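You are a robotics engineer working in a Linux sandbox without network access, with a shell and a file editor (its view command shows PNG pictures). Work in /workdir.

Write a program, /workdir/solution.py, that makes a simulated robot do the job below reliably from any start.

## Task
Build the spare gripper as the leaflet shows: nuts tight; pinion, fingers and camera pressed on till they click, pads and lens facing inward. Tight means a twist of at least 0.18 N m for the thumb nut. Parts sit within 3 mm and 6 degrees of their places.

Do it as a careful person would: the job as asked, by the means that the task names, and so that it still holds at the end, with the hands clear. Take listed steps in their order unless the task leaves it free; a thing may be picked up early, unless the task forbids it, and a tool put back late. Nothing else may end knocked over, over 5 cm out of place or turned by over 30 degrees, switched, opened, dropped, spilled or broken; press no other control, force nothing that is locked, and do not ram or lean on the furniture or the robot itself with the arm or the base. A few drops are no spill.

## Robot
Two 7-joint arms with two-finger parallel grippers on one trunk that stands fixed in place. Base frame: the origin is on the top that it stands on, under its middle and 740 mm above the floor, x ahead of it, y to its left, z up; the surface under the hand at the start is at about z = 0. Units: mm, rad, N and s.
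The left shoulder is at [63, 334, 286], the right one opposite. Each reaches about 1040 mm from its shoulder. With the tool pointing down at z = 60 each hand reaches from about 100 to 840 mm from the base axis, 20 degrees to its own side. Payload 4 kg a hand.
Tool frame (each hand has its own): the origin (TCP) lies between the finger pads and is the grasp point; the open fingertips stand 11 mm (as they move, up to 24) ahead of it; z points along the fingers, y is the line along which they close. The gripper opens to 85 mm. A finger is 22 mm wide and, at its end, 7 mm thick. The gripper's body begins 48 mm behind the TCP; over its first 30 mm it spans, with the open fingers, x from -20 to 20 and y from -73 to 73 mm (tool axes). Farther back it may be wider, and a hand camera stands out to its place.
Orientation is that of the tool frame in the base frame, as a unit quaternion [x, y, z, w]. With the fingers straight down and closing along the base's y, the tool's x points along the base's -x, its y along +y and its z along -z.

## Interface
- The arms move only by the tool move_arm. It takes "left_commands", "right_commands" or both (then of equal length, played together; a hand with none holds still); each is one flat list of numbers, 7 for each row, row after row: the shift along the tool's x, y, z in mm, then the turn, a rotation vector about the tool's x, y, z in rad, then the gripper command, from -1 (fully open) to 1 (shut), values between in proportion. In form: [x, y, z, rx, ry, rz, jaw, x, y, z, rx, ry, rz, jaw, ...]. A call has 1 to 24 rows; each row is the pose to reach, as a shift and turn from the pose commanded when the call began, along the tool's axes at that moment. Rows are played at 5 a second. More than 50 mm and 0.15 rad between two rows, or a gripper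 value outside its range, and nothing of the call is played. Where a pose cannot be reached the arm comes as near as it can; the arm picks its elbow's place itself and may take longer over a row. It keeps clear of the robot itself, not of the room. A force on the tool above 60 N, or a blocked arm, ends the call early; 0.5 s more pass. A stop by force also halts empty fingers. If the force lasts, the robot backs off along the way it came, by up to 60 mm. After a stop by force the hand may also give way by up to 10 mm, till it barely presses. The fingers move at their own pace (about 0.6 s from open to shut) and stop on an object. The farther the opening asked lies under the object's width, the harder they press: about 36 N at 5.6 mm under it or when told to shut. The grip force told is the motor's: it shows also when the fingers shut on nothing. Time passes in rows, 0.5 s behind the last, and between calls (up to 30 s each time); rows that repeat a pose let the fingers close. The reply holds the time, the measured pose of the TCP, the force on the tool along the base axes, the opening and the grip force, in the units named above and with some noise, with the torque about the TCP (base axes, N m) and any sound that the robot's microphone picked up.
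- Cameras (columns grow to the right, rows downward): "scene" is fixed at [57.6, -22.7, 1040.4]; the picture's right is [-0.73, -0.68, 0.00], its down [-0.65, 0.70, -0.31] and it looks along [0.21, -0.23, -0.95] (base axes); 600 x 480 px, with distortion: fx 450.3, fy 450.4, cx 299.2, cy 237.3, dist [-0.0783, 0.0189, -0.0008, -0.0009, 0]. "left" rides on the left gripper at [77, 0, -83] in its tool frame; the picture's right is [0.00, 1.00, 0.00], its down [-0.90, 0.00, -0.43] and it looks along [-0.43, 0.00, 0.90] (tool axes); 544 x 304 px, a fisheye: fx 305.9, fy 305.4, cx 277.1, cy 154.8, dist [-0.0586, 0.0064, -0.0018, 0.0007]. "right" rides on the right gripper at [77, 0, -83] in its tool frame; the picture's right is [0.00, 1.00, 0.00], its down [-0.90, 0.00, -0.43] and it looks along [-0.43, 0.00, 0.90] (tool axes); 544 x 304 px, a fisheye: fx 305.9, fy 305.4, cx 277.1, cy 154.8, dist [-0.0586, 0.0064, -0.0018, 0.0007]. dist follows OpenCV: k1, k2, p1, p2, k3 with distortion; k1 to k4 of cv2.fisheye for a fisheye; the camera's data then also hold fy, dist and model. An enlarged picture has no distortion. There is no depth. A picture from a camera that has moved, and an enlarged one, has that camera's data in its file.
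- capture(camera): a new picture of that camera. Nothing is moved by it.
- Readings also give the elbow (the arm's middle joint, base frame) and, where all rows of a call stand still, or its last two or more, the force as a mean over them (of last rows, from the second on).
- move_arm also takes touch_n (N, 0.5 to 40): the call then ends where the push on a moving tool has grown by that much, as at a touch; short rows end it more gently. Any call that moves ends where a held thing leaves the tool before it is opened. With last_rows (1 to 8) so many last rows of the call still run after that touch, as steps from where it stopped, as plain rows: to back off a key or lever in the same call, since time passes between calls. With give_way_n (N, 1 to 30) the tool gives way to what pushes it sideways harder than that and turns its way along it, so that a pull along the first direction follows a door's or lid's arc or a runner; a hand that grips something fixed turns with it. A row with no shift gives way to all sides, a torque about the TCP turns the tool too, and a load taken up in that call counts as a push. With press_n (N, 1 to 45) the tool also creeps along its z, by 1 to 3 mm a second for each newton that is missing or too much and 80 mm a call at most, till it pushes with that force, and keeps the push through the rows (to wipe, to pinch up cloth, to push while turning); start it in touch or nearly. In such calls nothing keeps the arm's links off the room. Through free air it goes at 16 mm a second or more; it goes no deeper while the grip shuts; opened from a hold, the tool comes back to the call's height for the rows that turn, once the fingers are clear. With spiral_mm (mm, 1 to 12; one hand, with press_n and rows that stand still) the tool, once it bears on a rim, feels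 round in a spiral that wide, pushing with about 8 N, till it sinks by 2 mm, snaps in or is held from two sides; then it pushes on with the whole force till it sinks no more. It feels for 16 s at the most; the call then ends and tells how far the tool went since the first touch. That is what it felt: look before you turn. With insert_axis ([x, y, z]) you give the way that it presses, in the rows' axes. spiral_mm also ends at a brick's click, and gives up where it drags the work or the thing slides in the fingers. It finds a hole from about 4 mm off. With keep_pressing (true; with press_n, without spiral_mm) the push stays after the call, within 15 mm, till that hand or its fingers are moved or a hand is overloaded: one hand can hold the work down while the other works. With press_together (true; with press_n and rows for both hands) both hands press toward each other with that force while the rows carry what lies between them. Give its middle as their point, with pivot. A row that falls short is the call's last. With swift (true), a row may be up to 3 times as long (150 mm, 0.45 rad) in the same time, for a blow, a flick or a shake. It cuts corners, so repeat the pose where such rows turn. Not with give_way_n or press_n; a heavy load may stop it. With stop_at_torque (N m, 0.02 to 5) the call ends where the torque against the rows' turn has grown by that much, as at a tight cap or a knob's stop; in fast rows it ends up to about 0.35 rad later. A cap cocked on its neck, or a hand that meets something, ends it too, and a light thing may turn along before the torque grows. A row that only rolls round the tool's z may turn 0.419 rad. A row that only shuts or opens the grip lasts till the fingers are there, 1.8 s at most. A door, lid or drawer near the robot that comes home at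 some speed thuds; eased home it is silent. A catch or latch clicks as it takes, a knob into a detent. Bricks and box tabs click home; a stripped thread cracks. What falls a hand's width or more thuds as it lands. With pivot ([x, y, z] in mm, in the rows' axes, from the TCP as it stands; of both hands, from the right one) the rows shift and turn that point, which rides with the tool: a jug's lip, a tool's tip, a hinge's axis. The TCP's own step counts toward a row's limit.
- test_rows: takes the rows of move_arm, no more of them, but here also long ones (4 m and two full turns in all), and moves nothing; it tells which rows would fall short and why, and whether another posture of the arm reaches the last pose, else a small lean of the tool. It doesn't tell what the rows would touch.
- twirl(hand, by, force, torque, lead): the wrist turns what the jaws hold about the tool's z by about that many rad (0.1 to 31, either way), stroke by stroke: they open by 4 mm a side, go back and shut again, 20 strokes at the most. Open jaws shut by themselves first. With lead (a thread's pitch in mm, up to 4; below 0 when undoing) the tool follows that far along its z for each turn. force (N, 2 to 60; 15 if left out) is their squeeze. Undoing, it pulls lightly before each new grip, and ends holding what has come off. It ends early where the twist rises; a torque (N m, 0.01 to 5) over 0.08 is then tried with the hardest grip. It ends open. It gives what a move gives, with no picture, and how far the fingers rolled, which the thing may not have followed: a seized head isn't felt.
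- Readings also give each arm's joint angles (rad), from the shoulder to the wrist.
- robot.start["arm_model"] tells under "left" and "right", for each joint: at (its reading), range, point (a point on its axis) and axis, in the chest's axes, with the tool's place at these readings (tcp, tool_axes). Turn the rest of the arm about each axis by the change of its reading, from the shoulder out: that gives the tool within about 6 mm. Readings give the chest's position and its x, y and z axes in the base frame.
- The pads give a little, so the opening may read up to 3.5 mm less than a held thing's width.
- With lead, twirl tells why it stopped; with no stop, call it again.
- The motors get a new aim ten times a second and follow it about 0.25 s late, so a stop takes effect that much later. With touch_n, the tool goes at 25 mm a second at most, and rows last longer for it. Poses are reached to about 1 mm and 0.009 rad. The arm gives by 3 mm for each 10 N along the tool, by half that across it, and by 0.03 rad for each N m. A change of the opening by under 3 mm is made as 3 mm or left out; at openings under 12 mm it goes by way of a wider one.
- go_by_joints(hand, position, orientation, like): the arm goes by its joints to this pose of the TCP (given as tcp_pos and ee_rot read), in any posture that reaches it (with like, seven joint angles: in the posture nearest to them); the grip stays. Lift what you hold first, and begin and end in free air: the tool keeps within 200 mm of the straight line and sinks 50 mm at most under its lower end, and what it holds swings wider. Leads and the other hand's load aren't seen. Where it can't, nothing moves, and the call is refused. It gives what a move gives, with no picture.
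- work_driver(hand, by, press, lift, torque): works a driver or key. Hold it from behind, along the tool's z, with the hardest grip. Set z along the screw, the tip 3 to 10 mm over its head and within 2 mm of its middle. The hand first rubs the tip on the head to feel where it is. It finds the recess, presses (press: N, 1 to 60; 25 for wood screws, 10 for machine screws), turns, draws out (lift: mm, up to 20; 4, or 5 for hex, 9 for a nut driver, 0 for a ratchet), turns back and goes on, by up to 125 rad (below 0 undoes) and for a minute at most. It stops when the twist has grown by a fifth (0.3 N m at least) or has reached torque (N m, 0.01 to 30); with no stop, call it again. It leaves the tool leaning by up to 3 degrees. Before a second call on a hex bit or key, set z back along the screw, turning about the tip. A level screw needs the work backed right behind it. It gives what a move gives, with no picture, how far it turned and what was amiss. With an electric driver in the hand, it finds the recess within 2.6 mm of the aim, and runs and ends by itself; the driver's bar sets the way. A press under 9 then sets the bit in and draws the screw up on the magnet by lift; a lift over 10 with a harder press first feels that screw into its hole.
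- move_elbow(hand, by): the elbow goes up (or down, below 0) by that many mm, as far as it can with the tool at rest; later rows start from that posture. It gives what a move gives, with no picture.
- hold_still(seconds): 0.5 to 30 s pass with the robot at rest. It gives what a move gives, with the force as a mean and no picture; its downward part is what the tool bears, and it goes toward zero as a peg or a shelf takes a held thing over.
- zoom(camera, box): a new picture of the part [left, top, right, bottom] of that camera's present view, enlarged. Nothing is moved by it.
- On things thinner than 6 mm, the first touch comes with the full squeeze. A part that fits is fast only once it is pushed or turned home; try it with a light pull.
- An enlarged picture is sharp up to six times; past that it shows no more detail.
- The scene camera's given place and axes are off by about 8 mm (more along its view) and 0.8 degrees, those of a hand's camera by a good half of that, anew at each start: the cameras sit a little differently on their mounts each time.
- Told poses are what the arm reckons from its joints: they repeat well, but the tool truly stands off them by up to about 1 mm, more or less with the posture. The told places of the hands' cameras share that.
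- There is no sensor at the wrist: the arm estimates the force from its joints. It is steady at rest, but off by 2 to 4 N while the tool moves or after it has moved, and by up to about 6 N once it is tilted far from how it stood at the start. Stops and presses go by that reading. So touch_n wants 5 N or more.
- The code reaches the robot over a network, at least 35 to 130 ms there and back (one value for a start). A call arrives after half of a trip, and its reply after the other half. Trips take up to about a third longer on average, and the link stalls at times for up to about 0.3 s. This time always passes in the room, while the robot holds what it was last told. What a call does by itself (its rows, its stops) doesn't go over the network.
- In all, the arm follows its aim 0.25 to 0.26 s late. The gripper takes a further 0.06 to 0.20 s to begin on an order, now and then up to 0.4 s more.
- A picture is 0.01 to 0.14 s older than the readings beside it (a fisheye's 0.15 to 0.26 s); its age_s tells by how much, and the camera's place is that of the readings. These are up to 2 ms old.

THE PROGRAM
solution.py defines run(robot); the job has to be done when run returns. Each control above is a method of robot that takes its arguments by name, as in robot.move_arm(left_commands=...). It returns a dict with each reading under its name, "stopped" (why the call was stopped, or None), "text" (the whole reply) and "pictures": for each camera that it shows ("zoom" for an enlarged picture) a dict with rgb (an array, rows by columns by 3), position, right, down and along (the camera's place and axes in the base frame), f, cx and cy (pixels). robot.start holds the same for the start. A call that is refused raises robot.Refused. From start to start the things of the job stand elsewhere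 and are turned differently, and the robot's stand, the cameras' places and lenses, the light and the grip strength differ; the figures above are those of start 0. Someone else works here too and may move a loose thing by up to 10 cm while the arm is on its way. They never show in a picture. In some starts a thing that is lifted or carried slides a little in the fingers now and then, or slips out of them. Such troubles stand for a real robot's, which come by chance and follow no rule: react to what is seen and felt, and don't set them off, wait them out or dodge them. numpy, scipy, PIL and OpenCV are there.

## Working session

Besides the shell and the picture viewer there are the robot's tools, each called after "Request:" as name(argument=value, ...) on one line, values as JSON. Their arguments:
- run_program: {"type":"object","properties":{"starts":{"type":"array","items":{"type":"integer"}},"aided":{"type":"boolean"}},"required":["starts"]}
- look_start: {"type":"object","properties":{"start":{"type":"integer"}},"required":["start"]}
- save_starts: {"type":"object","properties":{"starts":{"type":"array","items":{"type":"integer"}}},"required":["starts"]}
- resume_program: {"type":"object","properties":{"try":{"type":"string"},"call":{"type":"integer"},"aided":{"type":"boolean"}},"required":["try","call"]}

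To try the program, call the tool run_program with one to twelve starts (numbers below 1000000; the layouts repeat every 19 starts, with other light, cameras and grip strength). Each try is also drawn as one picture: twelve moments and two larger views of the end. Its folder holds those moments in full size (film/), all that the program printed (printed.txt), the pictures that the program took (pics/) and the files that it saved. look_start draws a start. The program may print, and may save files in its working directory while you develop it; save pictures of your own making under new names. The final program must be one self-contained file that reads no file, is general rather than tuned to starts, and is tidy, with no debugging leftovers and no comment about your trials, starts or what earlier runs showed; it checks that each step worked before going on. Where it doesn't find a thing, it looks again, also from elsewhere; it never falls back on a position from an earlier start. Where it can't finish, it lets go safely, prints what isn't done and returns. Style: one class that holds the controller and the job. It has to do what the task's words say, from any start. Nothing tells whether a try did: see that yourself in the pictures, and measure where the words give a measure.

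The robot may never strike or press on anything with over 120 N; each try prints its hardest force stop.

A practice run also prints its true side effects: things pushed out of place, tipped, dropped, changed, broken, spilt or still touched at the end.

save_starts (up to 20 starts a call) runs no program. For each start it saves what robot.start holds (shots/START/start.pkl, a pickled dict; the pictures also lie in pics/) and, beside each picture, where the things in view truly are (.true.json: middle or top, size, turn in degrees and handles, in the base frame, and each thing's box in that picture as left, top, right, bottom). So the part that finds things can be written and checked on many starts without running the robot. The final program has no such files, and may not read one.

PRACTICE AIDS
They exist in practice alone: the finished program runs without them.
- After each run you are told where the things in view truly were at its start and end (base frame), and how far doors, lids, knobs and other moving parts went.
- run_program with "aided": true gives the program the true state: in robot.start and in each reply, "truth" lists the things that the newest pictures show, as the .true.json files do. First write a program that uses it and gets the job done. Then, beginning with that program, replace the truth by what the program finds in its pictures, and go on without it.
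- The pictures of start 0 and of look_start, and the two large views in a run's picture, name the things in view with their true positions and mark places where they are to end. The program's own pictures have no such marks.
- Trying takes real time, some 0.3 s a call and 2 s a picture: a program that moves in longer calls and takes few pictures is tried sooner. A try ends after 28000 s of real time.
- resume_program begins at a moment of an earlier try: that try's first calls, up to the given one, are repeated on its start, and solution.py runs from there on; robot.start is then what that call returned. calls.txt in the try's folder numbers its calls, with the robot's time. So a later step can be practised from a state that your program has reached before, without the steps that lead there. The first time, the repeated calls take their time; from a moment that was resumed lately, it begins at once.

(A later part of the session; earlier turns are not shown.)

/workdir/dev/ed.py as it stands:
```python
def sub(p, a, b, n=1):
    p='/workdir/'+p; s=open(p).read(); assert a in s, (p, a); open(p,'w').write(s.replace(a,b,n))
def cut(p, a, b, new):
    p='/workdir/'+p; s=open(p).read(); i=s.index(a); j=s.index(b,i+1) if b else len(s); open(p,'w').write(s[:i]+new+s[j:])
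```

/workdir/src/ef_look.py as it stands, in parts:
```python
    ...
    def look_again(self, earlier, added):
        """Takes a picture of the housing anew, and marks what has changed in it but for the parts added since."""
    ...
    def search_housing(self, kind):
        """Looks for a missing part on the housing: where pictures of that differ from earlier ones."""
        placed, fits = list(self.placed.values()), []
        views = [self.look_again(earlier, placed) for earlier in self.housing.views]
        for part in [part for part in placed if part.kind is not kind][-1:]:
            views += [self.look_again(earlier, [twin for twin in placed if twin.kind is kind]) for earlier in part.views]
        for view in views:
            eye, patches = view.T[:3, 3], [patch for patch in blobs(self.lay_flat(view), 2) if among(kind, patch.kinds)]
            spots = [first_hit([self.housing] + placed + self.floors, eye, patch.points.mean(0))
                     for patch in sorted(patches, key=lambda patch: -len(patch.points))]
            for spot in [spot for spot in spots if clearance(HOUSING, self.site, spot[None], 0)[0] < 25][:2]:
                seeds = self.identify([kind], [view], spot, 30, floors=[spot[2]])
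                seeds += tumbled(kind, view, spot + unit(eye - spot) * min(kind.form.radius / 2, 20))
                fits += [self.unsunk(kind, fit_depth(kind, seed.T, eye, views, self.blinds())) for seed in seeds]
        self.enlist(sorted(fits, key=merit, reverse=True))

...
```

Request:
run_program(starts=[154,155,156,157,158,159,160,161,162,163,164,165], aided=true)

```text
start 154: the program ran to its end; ended at 1348 s after 757 calls; force stops 0; side effects: none; picture: runs/045_start154/film.png
truly, at the start (base frame, mm): servo motor middle [100.0, -232.0, 23.0], turned 147.0 degrees; toothed rack middle [316.0, 107.0, 16.0], turned 91.0 degrees; toothed rack middle [218.0, 174.0, 16.0], turned -96.0 degrees; slotted cover middle [422.0, -158.0, 21.0], turned -45.0 degrees; camera bracket middle [401.0, -250.0, 47.0], turned -45.0 degrees; thumb nut middle [150.0, -182.0, 8.0], turned 61.0 degrees; gripper finger middle [322.0, -285.0, 16.0], turned -3.0 degrees; thumb nut middle [10.0, 146.0, 8.0], turned -11.0 degrees; gripper finger middle [465.0, -85.0, 10.0], turned 176.0 degrees; brass pinion middle [289.0, 19.0, 11.0], turned -20.0 degrees; wrist camera middle [506.0, -276.0, 15.0], turned 175.0 degrees; gripper leaflet middle [474.0, 189.0, 133.0], turned -49.0 degrees; gripper housing middle [226.0, -85.0, 47.0], turned -45.0 degrees
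truly, at the end (base frame, mm): servo motor middle [217.0, -95.0, 47.0], turned 135.0 degrees; toothed rack middle [223.0, -88.0, 78.0], turned 135.0 degrees; toothed rack middle [211.0, -100.0, 78.0], turned -45.0 degrees; slotted cover middle [217.0, -95.0, 75.0], turned -45.0 degrees; camera bracket middle [259.0, -51.0, 59.0], turned -45.0 degrees; thumb nut middle [269.0, -146.0, 85.0], turned 43.0 degrees; gripper finger middle [193.0, -70.0, 112.0], turned -45.0 degrees; thumb nut middle [165.0, -42.0, 85.0], turned -47.0 degrees; gripper finger middle [240.0, -117.0, 112.0], turned 135.0 degrees; wrist camera middle [257.0, -53.0, 101.0], turned -44.0 degrees; stand leaflet middle [100.0, 665.0, 133.0], turned -45.0 degrees
#757 The gripper is built.

start 155: the program ran to its end; ended at 1662 s after 886 calls; force stops 0; side effects: none; picture: runs/045_start155/film.png
truly, at the start (base frame, mm): servo motor middle [403.0, -278.0, 23.0], turned 96.0 degrees; toothed rack middle [-26.0, -158.0, 16.0], turned -25.0 degrees; toothed rack middle [360.0, -471.0, 19.0], turned -27.0 degrees; slotted cover middle [287.0, -610.0, 21.0], turned -90.0 degrees; camera bracket middle [207.0, -660.0, 47.0], turned -90.0 degrees; thumb nut middle [-29.0, -322.0, 8.0], turned -178.0 degrees; gripper finger middle [282.0, -732.0, 10.0], turned -133.0 degrees; thumb nut middle [262.0, -240.0, 14.0], turned 172.0 degrees; gripper finger middle [306.0, -342.0, 16.0], turned -121.0 degrees; brass pinion middle [332.0, -402.0, 8.0], turned 150.0 degrees; wrist camera middle [433.0, -608.0, 15.0], turned 49.0 degrees; small peg board middle [212.0, -59.0, 79.0], turned 180.0 degrees; gripper leaflet middle [564.0, -320.0, 133.0], turned -84.0 degrees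; gripper housing middle [199.0, -420.0, 47.0], turned -90.0 degrees; hexagon plug middle [251.0, -12.0, 18.0], turned -90.0 degrees; hexagon plug middle [251.0, 48.0, 18.0], turned -90.0 degrees
truly, at the end (base frame, mm): servo motor middle [187.0, -420.0, 47.0], turned 90.0 degrees; toothed rack middle [196.0, -421.0, 78.0], turned 90.0 degrees; toothed rack middle [179.0, -421.0, 78.0], turned -90.0 degrees; slotted cover middle [187.0, -420.0, 75.0], turned -90.0 degrees; camera bracket middle [247.0, -420.0, 59.0], turned -90.0 degrees; thumb nut middle [187.0, -494.0, 85.0], turned 155.0 degrees; gripper finger middle [187.0, -388.0, 112.0], turned -90.0 degrees; thumb nut middle [187.0, -346.0, 85.0], turned 153.0 degrees; gripper finger middle [187.0, -455.0, 112.0], turned 90.0 degrees; wrist camera middle [245.0, -420.0, 101.0], turned -90.0 degrees; stand gusset middle [262.0, 465.0, 59.0], turned -90.0 degrees; stand upright middle [210.0, 354.0, 13.0], turned -90.0 degrees; stand upright middle [215.0, 413.0, 13.0], turned -90.0 degrees; stand gusset middle [152.0, 465.0, 59.0], turned -90.0 degrees; stand foot middle [196.0, 200.0, 21.0], turned -90.0 degrees
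#199 second rack: the rack has slid too far in the jaws
#628 first finger: the left arm did not come to its posture (stopped: stopped (left hand): the held thing left the tool; the commanded pose is now the measured one)
#886 The gripper is built.

start 156: the program ran to its end; ended at 1533 s after 841 calls; force stops 0; side effects: none; picture: runs/045_start156/film.png
truly, at the start (base frame, mm): servo motor middle [405.0, 196.0, 15.0], turned 104.0 degrees; toothed rack middle [167.0, 113.0, 20.0], turned 28.0 degrees; toothed rack middle [457.0, -151.0, 16.0], turned 137.0 degrees; slotted cover middle [326.0, -270.0, 21.0], turned -91.0 degrees; camera bracket middle [257.0, -310.0, 47.0], turned -90.0 degrees; thumb nut middle [469.0, 84.0, 8.0], turned -121.0 degrees; gripper finger middle [359.0, -52.0, 16.0], turned -57.0 degrees; thumb nut middle [143.0, 223.0, 8.0], turned 28.0 degrees; gripper finger middle [162.0, 27.0, 16.0], turned 137.0 degrees; brass pinion middle [305.0, 211.0, 11.0], turned -178.0 degrees; wrist camera middle [99.0, -96.0, 15.0], turned -26.0 degrees; small peg board middle [262.0, 291.0, 79.0], turned 180.0 degrees; gripper leaflet middle [669.0, -88.0, 133.0], turned -92.0 degrees; gripper housing middle [249.0, -70.0, 47.0], turned -90.0 degrees; hexagon plug middle [301.0, 338.0, 18.0], turned -90.0 degrees; hexagon plug middle [301.0, 398.0, 18.0], turned -90.0 degrees
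truly, at the end (base frame, mm): servo motor middle [237.0, -69.0, 47.0], turned 90.0 degrees; toothed rack middle [229.0, -70.0, 78.0], turned -90.0 degrees; slotted cover middle [238.0, -71.0, 75.0], turned -90.0 degrees; camera bracket middle [297.0, -70.0, 59.0], turned -90.0 degrees; thumb nut middle [237.0, -144.0, 85.0], turned -145.0 degrees; gripper finger middle [237.0, -36.0, 112.0], turned -89.0 degrees; thumb nut middle [237.0, 4.0, 85.0], turned 3.0 degrees; gripper finger middle [238.0, -104.0, 112.0], turned 90.0 degrees; wrist camera middle [295.0, -70.0, 101.0], turned -90.0 degrees; small peg board middle [262.0, 291.0, 79.0], turned 180.0 degrees; stand foot middle [246.0, 550.0, 21.0], turned -90.0 degrees; hexagon plug middle [211.0, 398.0, 18.0], turned -90.0 degrees; hexagon plug middle [301.0, 398.0, 18.0], turned -90.0 degrees; hexagon plug middle [211.0, 338.0, 18.0], turned -90.0 degrees; hexagon plug middle [301.0, 338.0, 18.0], turned -90.0 degrees
#841 The gripper is built.

start 157: the program ran to its end; ended at 1678 s after 902 calls; force stops 0; side effects: none; picture: runs/045_start157/film.png
truly, at the start (base frame, mm): servo motor middle [225.0, -158.0, 29.0], turned -106.0 degrees; toothed rack middle [381.0, -181.0, 16.0], turned -80.0 degrees; toothed rack middle [359.0, -470.0, 17.0], turned -45.0 degrees; slotted cover middle [267.0, -669.0, 21.0], turned -98.0 degrees; camera bracket middle [207.0, -710.0, 47.0], turned -90.0 degrees; thumb nut middle [378.0, -322.0, 8.0], turned -86.0 degrees; gripper finger middle [-4.0, -667.0, 10.0], turned -7.0 degrees; thumb nut middle [22.0, -503.0, 8.0], turned -150.0 degrees; gripper finger middle [172.0, -303.0, 16.0], turned 154.0 degrees; brass pinion middle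 [59.0, -413.0, 5.0], turned -27.0 degrees; wrist camera middle [376.0, -590.0, 15.0], turned -91.0 degrees; stand leaflet middle [641.0, 150.0, 133.0], turned -90.0 degrees; small peg board middle [212.0, -109.0, 79.0], turned 180.0 degrees; hexagon plug middle [251.0, -2.0, 18.0], turned -90.0 degrees; hexagon plug middle [251.0, -62.0, 18.0], turned -90.0 degrees; gripper housing middle [199.0, -470.0, 47.0], turned -90.0 degrees
truly, at the end (base frame, mm): servo motor middle [187.0, -470.0, 47.0], turned 90.0 degrees; toothed rack middle [179.0, -471.0, 78.0], turned -90.0 degrees; toothed rack middle [196.0, -472.0, 78.0], turned 90.0 degrees; slotted cover middle [187.0, -471.0, 75.0], turned -90.0 degrees; camera bracket middle [247.0, -470.0, 59.0], turned -90.0 degrees; thumb nut middle [187.0, -396.0, 85.0], turned -118.0 degrees; gripper finger middle [187.0, -437.0, 112.0], turned -89.0 degrees; thumb nut middle [187.0, -544.0, 85.0], turned -177.0 degrees; gripper finger middle [188.0, -505.0, 112.0], turned 90.0 degrees; wrist camera middle [245.0, -470.0, 101.0], turned -90.0 degrees; stand gusset middle [262.0, 415.0, 59.0], turned -90.0 degrees; stand upright middle [215.0, 363.0, 13.0], turned -90.0 degrees; stand upright middle [210.0, 304.0, 13.0], turned -90.0 degrees; stand foot middle [196.0, 150.0, 21.0], turned -90.0 degrees
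#84 motor: the left arm did not come to its posture (stopped: stopped (left hand): the held thing left the tool; the commanded pose is now the measured one)
#902 The gripper is built.

start 158: the program ran to its end; ended at 1364 s after 766 calls; force stops 0; side effects: none; picture: runs/045_start158/film.png
truly, at the start (base frame, mm): servo motor middle [98.0, -124.0, 27.0], turned -4.0 degrees; toothed rack middle [404.0, 22.0, 16.0], turned -5.0 degrees; toothed rack middle [25.0, -214.0, 16.0], turned 98.0 degrees; slotted cover middle [423.0, -176.0, 21.0], turned -45.0 degrees; camera bracket middle [401.0, -250.0, 47.0], turned -45.0 degrees; thumb nut middle [252.0, 126.0, 8.0], turned 52.0 degrees; gripper finger middle [379.0, -372.0, 14.0], turned 6.0 degrees; thumb nut middle [113.0, -3.0, 14.0], turned -54.0 degrees; gripper finger middle [304.0, 0.0, 16.0], turned 68.0 degrees; brass pinion middle [102.0, 136.0, 11.0], turned -158.0 degrees; wrist camera middle [256.0, -294.0, 15.0], turned -159.0 degrees; gripper leaflet middle [599.0, 92.0, 133.0], turned -34.0 degrees; gripper housing middle [226.0, -85.0, 47.0], turned -45.0 degrees
truly, at the end (base frame, mm): servo motor middle [217.0, -93.0, 47.0], turned -45.0 degrees; toothed rack middle [211.0, -99.0, 78.0], turned -45.0 degrees; slotted cover middle [216.0, -94.0, 75.0], turned -45.0 degrees; camera bracket middle [259.0, -52.0, 59.0], turned -45.0 degrees; thumb nut middle [165.0, -42.0, 85.0], turned 14.0 degrees; gripper finger middle [241.0, -118.0, 112.0], turned 135.0 degrees; thumb nut middle [269.0, -146.0, 85.0], turned -75.0 degrees; gripper finger middle [193.0, -69.0, 112.0], turned -45.0 degrees; wrist camera middle [258.0, -54.0, 101.0], turned -45.0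 degrees; stand leaflet middle [100.0, 665.0, 133.0], turned -45.0 degrees
#766 The gripper is built.

start 159: the program ran to its end; ended at 1408 s after 774 calls; force stops 0; side effects: none; picture: runs/045_start159/film.png
truly, at the start (base frame, mm): servo motor middle [317.0, -442.0, 29.0], turned 40.0 degrees; toothed rack middle [364.0, -247.0, 16.0], turned 148.0 degrees; toothed rack middle [225.0, -258.0, 22.0], turned -118.0 degrees; slotted cover middle [284.0, -625.0, 21.0], turned -89.0 degrees; camera bracket middle [207.0, -660.0, 47.0], turned -90.0 degrees; thumb nut middle [107.0, -229.0, 14.0], turned 151.0 degrees; gripper finger middle [3.0, -472.0, 10.0], turned 2.0 degrees; thumb nut middle [429.0, -118.0, 8.0], turned 94.0 degrees; gripper finger middle [370.0, -585.0, 10.0], turned 126.0 degrees; brass pinion middle [378.0, -450.0, 5.0], turned -160.0 degrees; wrist camera middle [195.0, -776.0, 15.0], turned -124.0 degrees; gripper leaflet middle [535.0, -546.0, 133.0], turned -84.0 degrees; gripper housing middle [199.0, -420.0, 47.0], turned -90.0 degrees; small peg board middle [212.0, -59.0, 79.0], turned 180.0 degrees; hexagon plug middle [251.0, -12.0, 18.0], turned -90.0 degrees; hexagon plug middle [251.0, 48.0, 18.0], turned -90.0 degrees
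truly, at the end (base frame, mm): servo motor middle [187.0, -420.0, 47.0], turned -90.0 degrees; toothed rack middle [196.0, -420.0, 78.0], turned 90.0 degrees; toothed rack middle [179.0, -419.0, 78.0], turned -90.0 degrees; slotted cover middle [187.0, -419.0, 75.0], turned -90.0 degrees; camera bracket middle [247.0, -420.0, 59.0], turned -90.0 degrees; thumb nut middle [187.0, -494.0, 85.0], turned 64.0 degrees; gripper finger middle [187.0, -386.0, 112.0], turned -90.0 degrees; thumb nut middle [187.0, -346.0, 85.0], turned 61.0 degrees; gripper finger middle [188.0, -453.0, 112.0], turned 90.0 degrees; wrist camera middle [245.0, -420.0, 101.0], turned -90.0 degrees; stand gusset middle [262.0, 465.0, 59.0], turned -90.0 degrees; stand upright middle [210.0, 354.0, 13.0], turned -90.0 degrees; stand upright middle [215.0, 413.0, 13.0], turned -90.0 degrees; stand foot middle [196.0, 200.0, 21.0], turned -90.0 degrees
#774 The gripper is built.

start 160: the program ran to its end; ended at 1416 s after 791 calls; force stops 0; side effects: none; picture: runs/045_start160/film.png
truly, at the start (base frame, mm): servo motor middle [436.0, 28.0, 23.0], turned 92.0 degrees; toothed rack middle [411.0, -234.0, 16.0], turned -66.0 degrees; toothed rack middle [350.0, -46.0, 22.0], turned 88.0 degrees; slotted cover middle [324.0, -274.0, 21.0], turned -91.0 degrees; camera bracket middle [257.0, -310.0, 47.0], turned -90.0 degrees; thumb nut middle [412.0, -47.0, 8.0], turned -117.0 degrees; gripper finger middle [67.0, -213.0, 10.0], turned 167.0 degrees; thumb nut middle [143.0, 57.0, 11.0], turned 125.0 degrees; gripper finger middle [41.0, -109.0, 10.0], turned -24.0 degrees; brass pinion middle [175.0, 223.0, 10.0], turned -5.0 degrees; wrist camera middle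 [121.0, -162.0, 15.0], turned -64.0 degrees; gripper leaflet middle [594.0, 23.0, 133.0], turned -98.0 degrees; gripper housing middle [249.0, -70.0, 47.0], turned -90.0 degrees
truly, at the end (base frame, mm): servo motor middle [237.0, -70.0, 47.0], turned 90.0 degrees; toothed rack middle [246.0, -70.0, 78.0], turned 90.0 degrees; toothed rack middle [229.0, -69.0, 78.0], turned -90.0 degrees; slotted cover middle [237.0, -70.0, 75.0], turned -90.0 degrees; camera bracket middle [297.0, -70.0, 59.0], turned -90.0 degrees; thumb nut middle [237.0, -144.0, 85.0], turned -162.0 degrees; gripper finger middle [237.0, -36.0, 112.0], turned -90.0 degrees; thumb nut middle [237.0, 4.0, 85.0], turned 121.0 degrees; gripper finger middle [237.0, -103.0, 112.0], turned 88.0 degrees; wrist camera middle [295.0, -70.0, 101.0], turned -90.0 degrees; small peg board middle [262.0, 291.0, 79.0], turned 180.0 degrees; stand foot middle [246.0, 550.0, 21.0], turned -90.0 degrees; hexagon plug middle [211.0, 398.0, 18.0], turned -90.0 degrees; hexagon plug middle [301.0, 398.0, 18.0], turned -90.0 degrees; hexagon plug middle [211.0, 338.0, 18.0], turned -90.0 degrees; hexagon plug middle [301.0, 338.0, 18.0], turned -90.0 degrees
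#791 The gripper is built.

start 161: the program ran to its end; ended at 1298 s after 743 calls; force stops 0; side effects: none; picture: runs/045_start161/film.png
truly, at the start (base frame, mm): servo motor middle [256.0, 198.0, 23.0], turned -152.0 degrees; toothed rack middle [457.0, 13.0, 16.0], turned -40.0 degrees; toothed rack middle [155.0, 206.0, 19.0], turned 106.0 degrees; slotted cover middle [422.0, -158.0, 21.0], turned -45.0 degrees; camera bracket middle [401.0, -250.0, 47.0], turned -45.0 degrees; thumb nut middle [91.0, -161.0, 8.0], turned -52.0 degrees; gripper finger middle [339.0, 47.0, 10.0], turned -113.0 degrees; thumb nut middle [98.0, 38.0, 14.0], turned 46.0 degrees; gripper finger middle [545.0, -97.0, 10.0], turned 50.0 degrees; brass pinion middle [-28.0, 87.0, 8.0], turned -69.0 degrees; wrist camera middle [527.0, -279.0, 15.0], turned -48.0 degrees; gripper leaflet middle [476.0, 211.0, 133.0], turned -41.0 degrees; gripper housing middle [226.0, -85.0, 47.0], turned -45.0 degrees
truly, at the end (base frame, mm): servo motor middle [217.0, -93.0, 47.0], turned 135.0 degrees; toothed rack middle [211.0, -99.0, 78.0], turned -45.0 degrees; toothed rack middle [223.0, -88.0, 78.0], turned 135.0 degrees; slotted cover middle [217.0, -94.0, 75.0], turned -45.0 degrees; camera bracket middle [259.0, -51.0, 59.0], turned -45.0 degrees; thumb nut middle [270.0, -146.0, 85.0], turned -75.0 degrees; gripper finger middle [241.0, -118.0, 112.0], turned 135.0 degrees; thumb nut middle [165.0, -42.0, 85.0], turned 16.0 degrees; gripper finger middle [193.0, -69.0, 112.0], turned -45.0 degrees; wrist camera middle [258.0, -53.0, 101.0], turned -45.0 degrees; stand leaflet middle [100.0, 665.0, 133.0], turned -45.0 degrees
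#743 The gripper is built.

start 162: the program ran to its end; ended at 1782 s after 931 calls; force stops 0; side effects: none; picture: runs/045_start162/film.png
truly, at the start (base frame, mm): servo motor middle [256.0, 54.0, 23.0], turned -147.0 degrees; toothed rack middle [24.0, -101.0, 21.0], turned 37.0 degrees; toothed rack middle [133.0, 122.0, 22.0], turned 51.0 degrees; slotted cover middle [434.0, -236.0, 21.0], turned -45.0 degrees; camera bracket middle [401.0, -320.0, 47.0], turned -45.0 degrees; thumb nut middle [-32.0, -197.0, 8.0], turned -104.0 degrees; gripper finger middle [200.0, -263.0, 16.0], turned 4.0 degrees; thumb nut middle [62.0, -242.0, 8.0], turned -139.0 degrees; gripper finger middle [361.0, -367.0, 16.0], turned 89.0 degrees; brass pinion middle [-66.0, -58.0, 5.0], turned 69.0 degrees; wrist camera middle [309.0, -98.0, 21.0], turned -84.0 degrees; gripper leaflet middle [445.0, 88.0, 133.0], turned -42.0 degrees; gripper housing middle [226.0, -156.0, 47.0], turned -45.0 degrees
truly, at the end (base frame, mm): servo motor middle [217.0, -165.0, 47.0], turned 135.0 degrees; toothed rack middle [210.0, -169.0, 78.0], turned -45.0 degrees; toothed rack middle [223.0, -159.0, 78.0], turned 135.0 degrees; slotted cover middle [217.0, -164.0, 75.0], turned -45.0 degrees; camera bracket middle [259.0, -122.0, 59.0], turned -45.0 degrees; thumb nut middle [269.0, -217.0, 85.0], turned -135.0 degrees; gripper finger middle [241.0, -189.0, 112.0], turned 135.0 degrees; thumb nut middle [165.0, -112.0, 85.0], turned -166.0 degrees; gripper finger middle [193.0, -140.0, 112.0], turned -45.0 degrees; wrist camera middle [257.0, -124.0, 101.0], turned -45.0 degrees; stand leaflet middle [100.0, 594.0, 133.0], turned -45.0 degrees
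#286 first nut: the nut is not where it was
#622 first finger: the finger did not come up with the hand
#931 The gripper is built.

start 163: the program ran to its end; ended at 1523 s after 830 calls; force stops 0; side effects: none; picture: runs/045_start163/film.png
truly, at the start (base frame, mm): servo motor middle [172.0, -207.0, 27.0], turned -147.0 degrees; toothed rack middle [10.0, -216.0, 16.0], turned 132.0 degrees; toothed rack middle [271.0, -222.0, 20.0], turned -173.0 degrees; slotted cover middle [287.0, -710.0, 21.0], turned -90.0 degrees; camera bracket middle [207.0, -760.0, 47.0], turned -90.0 degrees; thumb nut middle [43.0, -435.0, 8.0], turned 123.0 degrees; gripper finger middle [31.0, -557.0, 10.0], turned -90.0 degrees; thumb nut middle [-32.0, -459.0, 8.0], turned 100.0 degrees; gripper finger middle [321.0, -551.0, 15.0], turned 95.0 degrees; brass pinion middle [387.0, -425.0, 5.0], turned 113.0 degrees; wrist camera middle [334.0, -480.0, 19.0], turned 130.0 degrees; gripper leaflet middle [611.0, -631.0, 133.0], turned -92.0 degrees; stand leaflet middle [641.0, 100.0, 133.0], turned -90.0 degrees; small peg board middle [212.0, -159.0, 79.0], turned 180.0 degrees; gripper housing middle [199.0, -520.0, 47.0], turned -90.0 degrees; hexagon plug middle [251.0, -52.0, 18.0], turned -90.0 degrees
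truly, at the end (base frame, mm): servo motor middle [188.0, -520.0, 47.0], turned 90.0 degrees; toothed rack middle [195.0, -521.0, 78.0], turned 90.0 degrees; toothed rack middle [179.0, -519.0, 78.0], turned -90.0 degrees; slotted cover middle [188.0, -520.0, 75.0], turned -90.0 degrees; camera bracket middle [247.0, -520.0, 59.0], turned -90.0 degrees; thumb nut middle [187.0, -446.0, 85.0], turned 90.0 degrees; gripper finger middle [187.0, -486.0, 112.0], turned -90.0 degrees; thumb nut middle [187.0, -594.0, 85.0], turned 55.0 degrees; gripper finger middle [187.0, -554.0, 112.0], turned 90.0 degrees; brass pinion middle [188.0, -520.0, 67.0], turned 100.0 degrees; wrist camera middle [245.0, -520.0, 101.0], turned -90.0 degrees; stand gusset middle [262.0, 365.0, 59.0], turned -90.0 degrees; stand gusset middle [152.0, 365.0, 59.0], turned -90.0 degrees; stand upright middle [215.0, 313.0, 13.0], turned -90.0 degrees; stand upright middle [210.0, 254.0, 13.0], turned -90.0 degrees
#830 The gripper is built.

start 164: the program ran to its end; ended at 1364 s after 778 calls; force stops 0; side effects: none; picture: runs/045_start164/film.png
truly, at the start (base frame, mm): servo motor middle [399.0, 107.0, 23.0], turned -62.0 degrees; toothed rack middle [124.0, -3.0, 22.0], turned 73.0 degrees; toothed rack middle [223.0, -283.0, 16.0], turned 30.0 degrees; slotted cover middle [460.0, 37.0, 21.0], turned 0.0 degrees; camera bracket middle [510.0, -43.0, 47.0], turned 0.0 degrees; thumb nut middle [23.0, 186.0, 8.0], turned 140.0 degrees; gripper finger middle [601.0, -103.0, 10.0], turned 4.0 degrees; thumb nut middle [20.0, -125.0, 14.0], turned 27.0 degrees; gripper finger middle [325.0, -257.0, 10.0], turned -3.0 degrees; brass pinion middle [-51.0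, -106.0, 8.0], turned 35.0 degrees; wrist camera middle [408.0, -249.0, 15.0], turned -168.0 degrees; gripper leaflet middle [406.0, 262.0, 133.0], turned -4.0 degrees; gripper housing middle [270.0, -50.0, 47.0], turned 0.0 degrees
truly, at the end (base frame, mm): servo motor middle [270.0, -63.0, 47.0], turned 0.0 degrees; toothed rack middle [270.0, -54.0, 78.0], turned -180.0 degrees; toothed rack middle [270.0, -71.0, 78.0], turned 0.0 degrees; slotted cover middle [269.0, -63.0, 75.0], turned 0.0 degrees; camera bracket middle [270.0, -3.0, 59.0], turned 0.0 degrees; thumb nut middle [196.0, -63.0, 85.0], turned 118.0 degrees; gripper finger middle [303.0, -63.0, 112.0], turned 180.0 degrees; thumb nut middle [344.0, -63.0, 85.0], turned 1.0 degrees; gripper finger middle [237.0, -63.0, 112.0], turned 1.0 degrees; wrist camera middle [270.0, -5.0, 101.0], turned 0.0 degrees; gripper leaflet middle [406.0, 262.0, 133.0], turned -4.0 degrees
#403 second nut: the jaws did not close on the nut as planned
#778 The gripper is built.

start 165: the program ran to its end; ended at 1371 s after 778 calls; force stops 0; side effects: none; picture: runs/045_start165/film.png
truly, at the start (base frame, mm): servo motor middle [145.0, 149.0, 29.0], turned -123.0 degrees; toothed rack middle [305.0, 50.0, 16.0], turned -61.0 degrees; toothed rack middle [53.0, -136.0, 16.0], turned -76.0 degrees; slotted cover middle [422.0, -158.0, 21.0], turned -45.0 degrees; camera bracket middle [401.0, -250.0, 47.0], turned -45.0 degrees; thumb nut middle [-7.0, -178.0, 8.0], turned -104.0 degrees; gripper finger middle [338.0, -197.0, 16.0], turned 82.0 degrees; thumb nut middle [67.0, 47.0, 14.0], turned -15.0 degrees; gripper finger middle [190.0, -281.0, 10.0], turned 42.0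 degrees; brass pinion middle [104.0, 8.0, 11.0], turned 81.0 degrees; wrist camera middle [266.0, -339.0, 15.0], turned 134.0 degrees; gripper leaflet middle [527.0, 116.0, 133.0], turned -52.0 degrees; gripper housing middle [226.0, -85.0, 47.0], turned -45.0 degrees
truly, at the end (base frame, mm): servo motor middle [217.0, -94.0, 47.0], turned -45.0 degrees; toothed rack middle [211.0, -100.0, 78.0], turned -45.0 degrees; slotted cover middle [217.0, -94.0, 75.0], turned -45.0 degrees; camera bracket middle [260.0, -51.0, 59.0], turned -45.0 degrees; thumb nut middle [165.0, -41.0, 85.0], turned -132.0 degrees; gripper finger middle [193.0, -70.0, 112.0], turned -45.0 degrees; thumb nut middle [269.0, -146.0, 85.0], turned -17.0 degrees; gripper finger middle [241.0, -117.0, 112.0], turned 135.0 degrees; wrist camera middle [258.0, -53.0, 101.0], turned -45.0 degrees; stand leaflet middle [99.0, 665.0, 133.0], turned -45.0 degrees
#778 The gripper is built.
```

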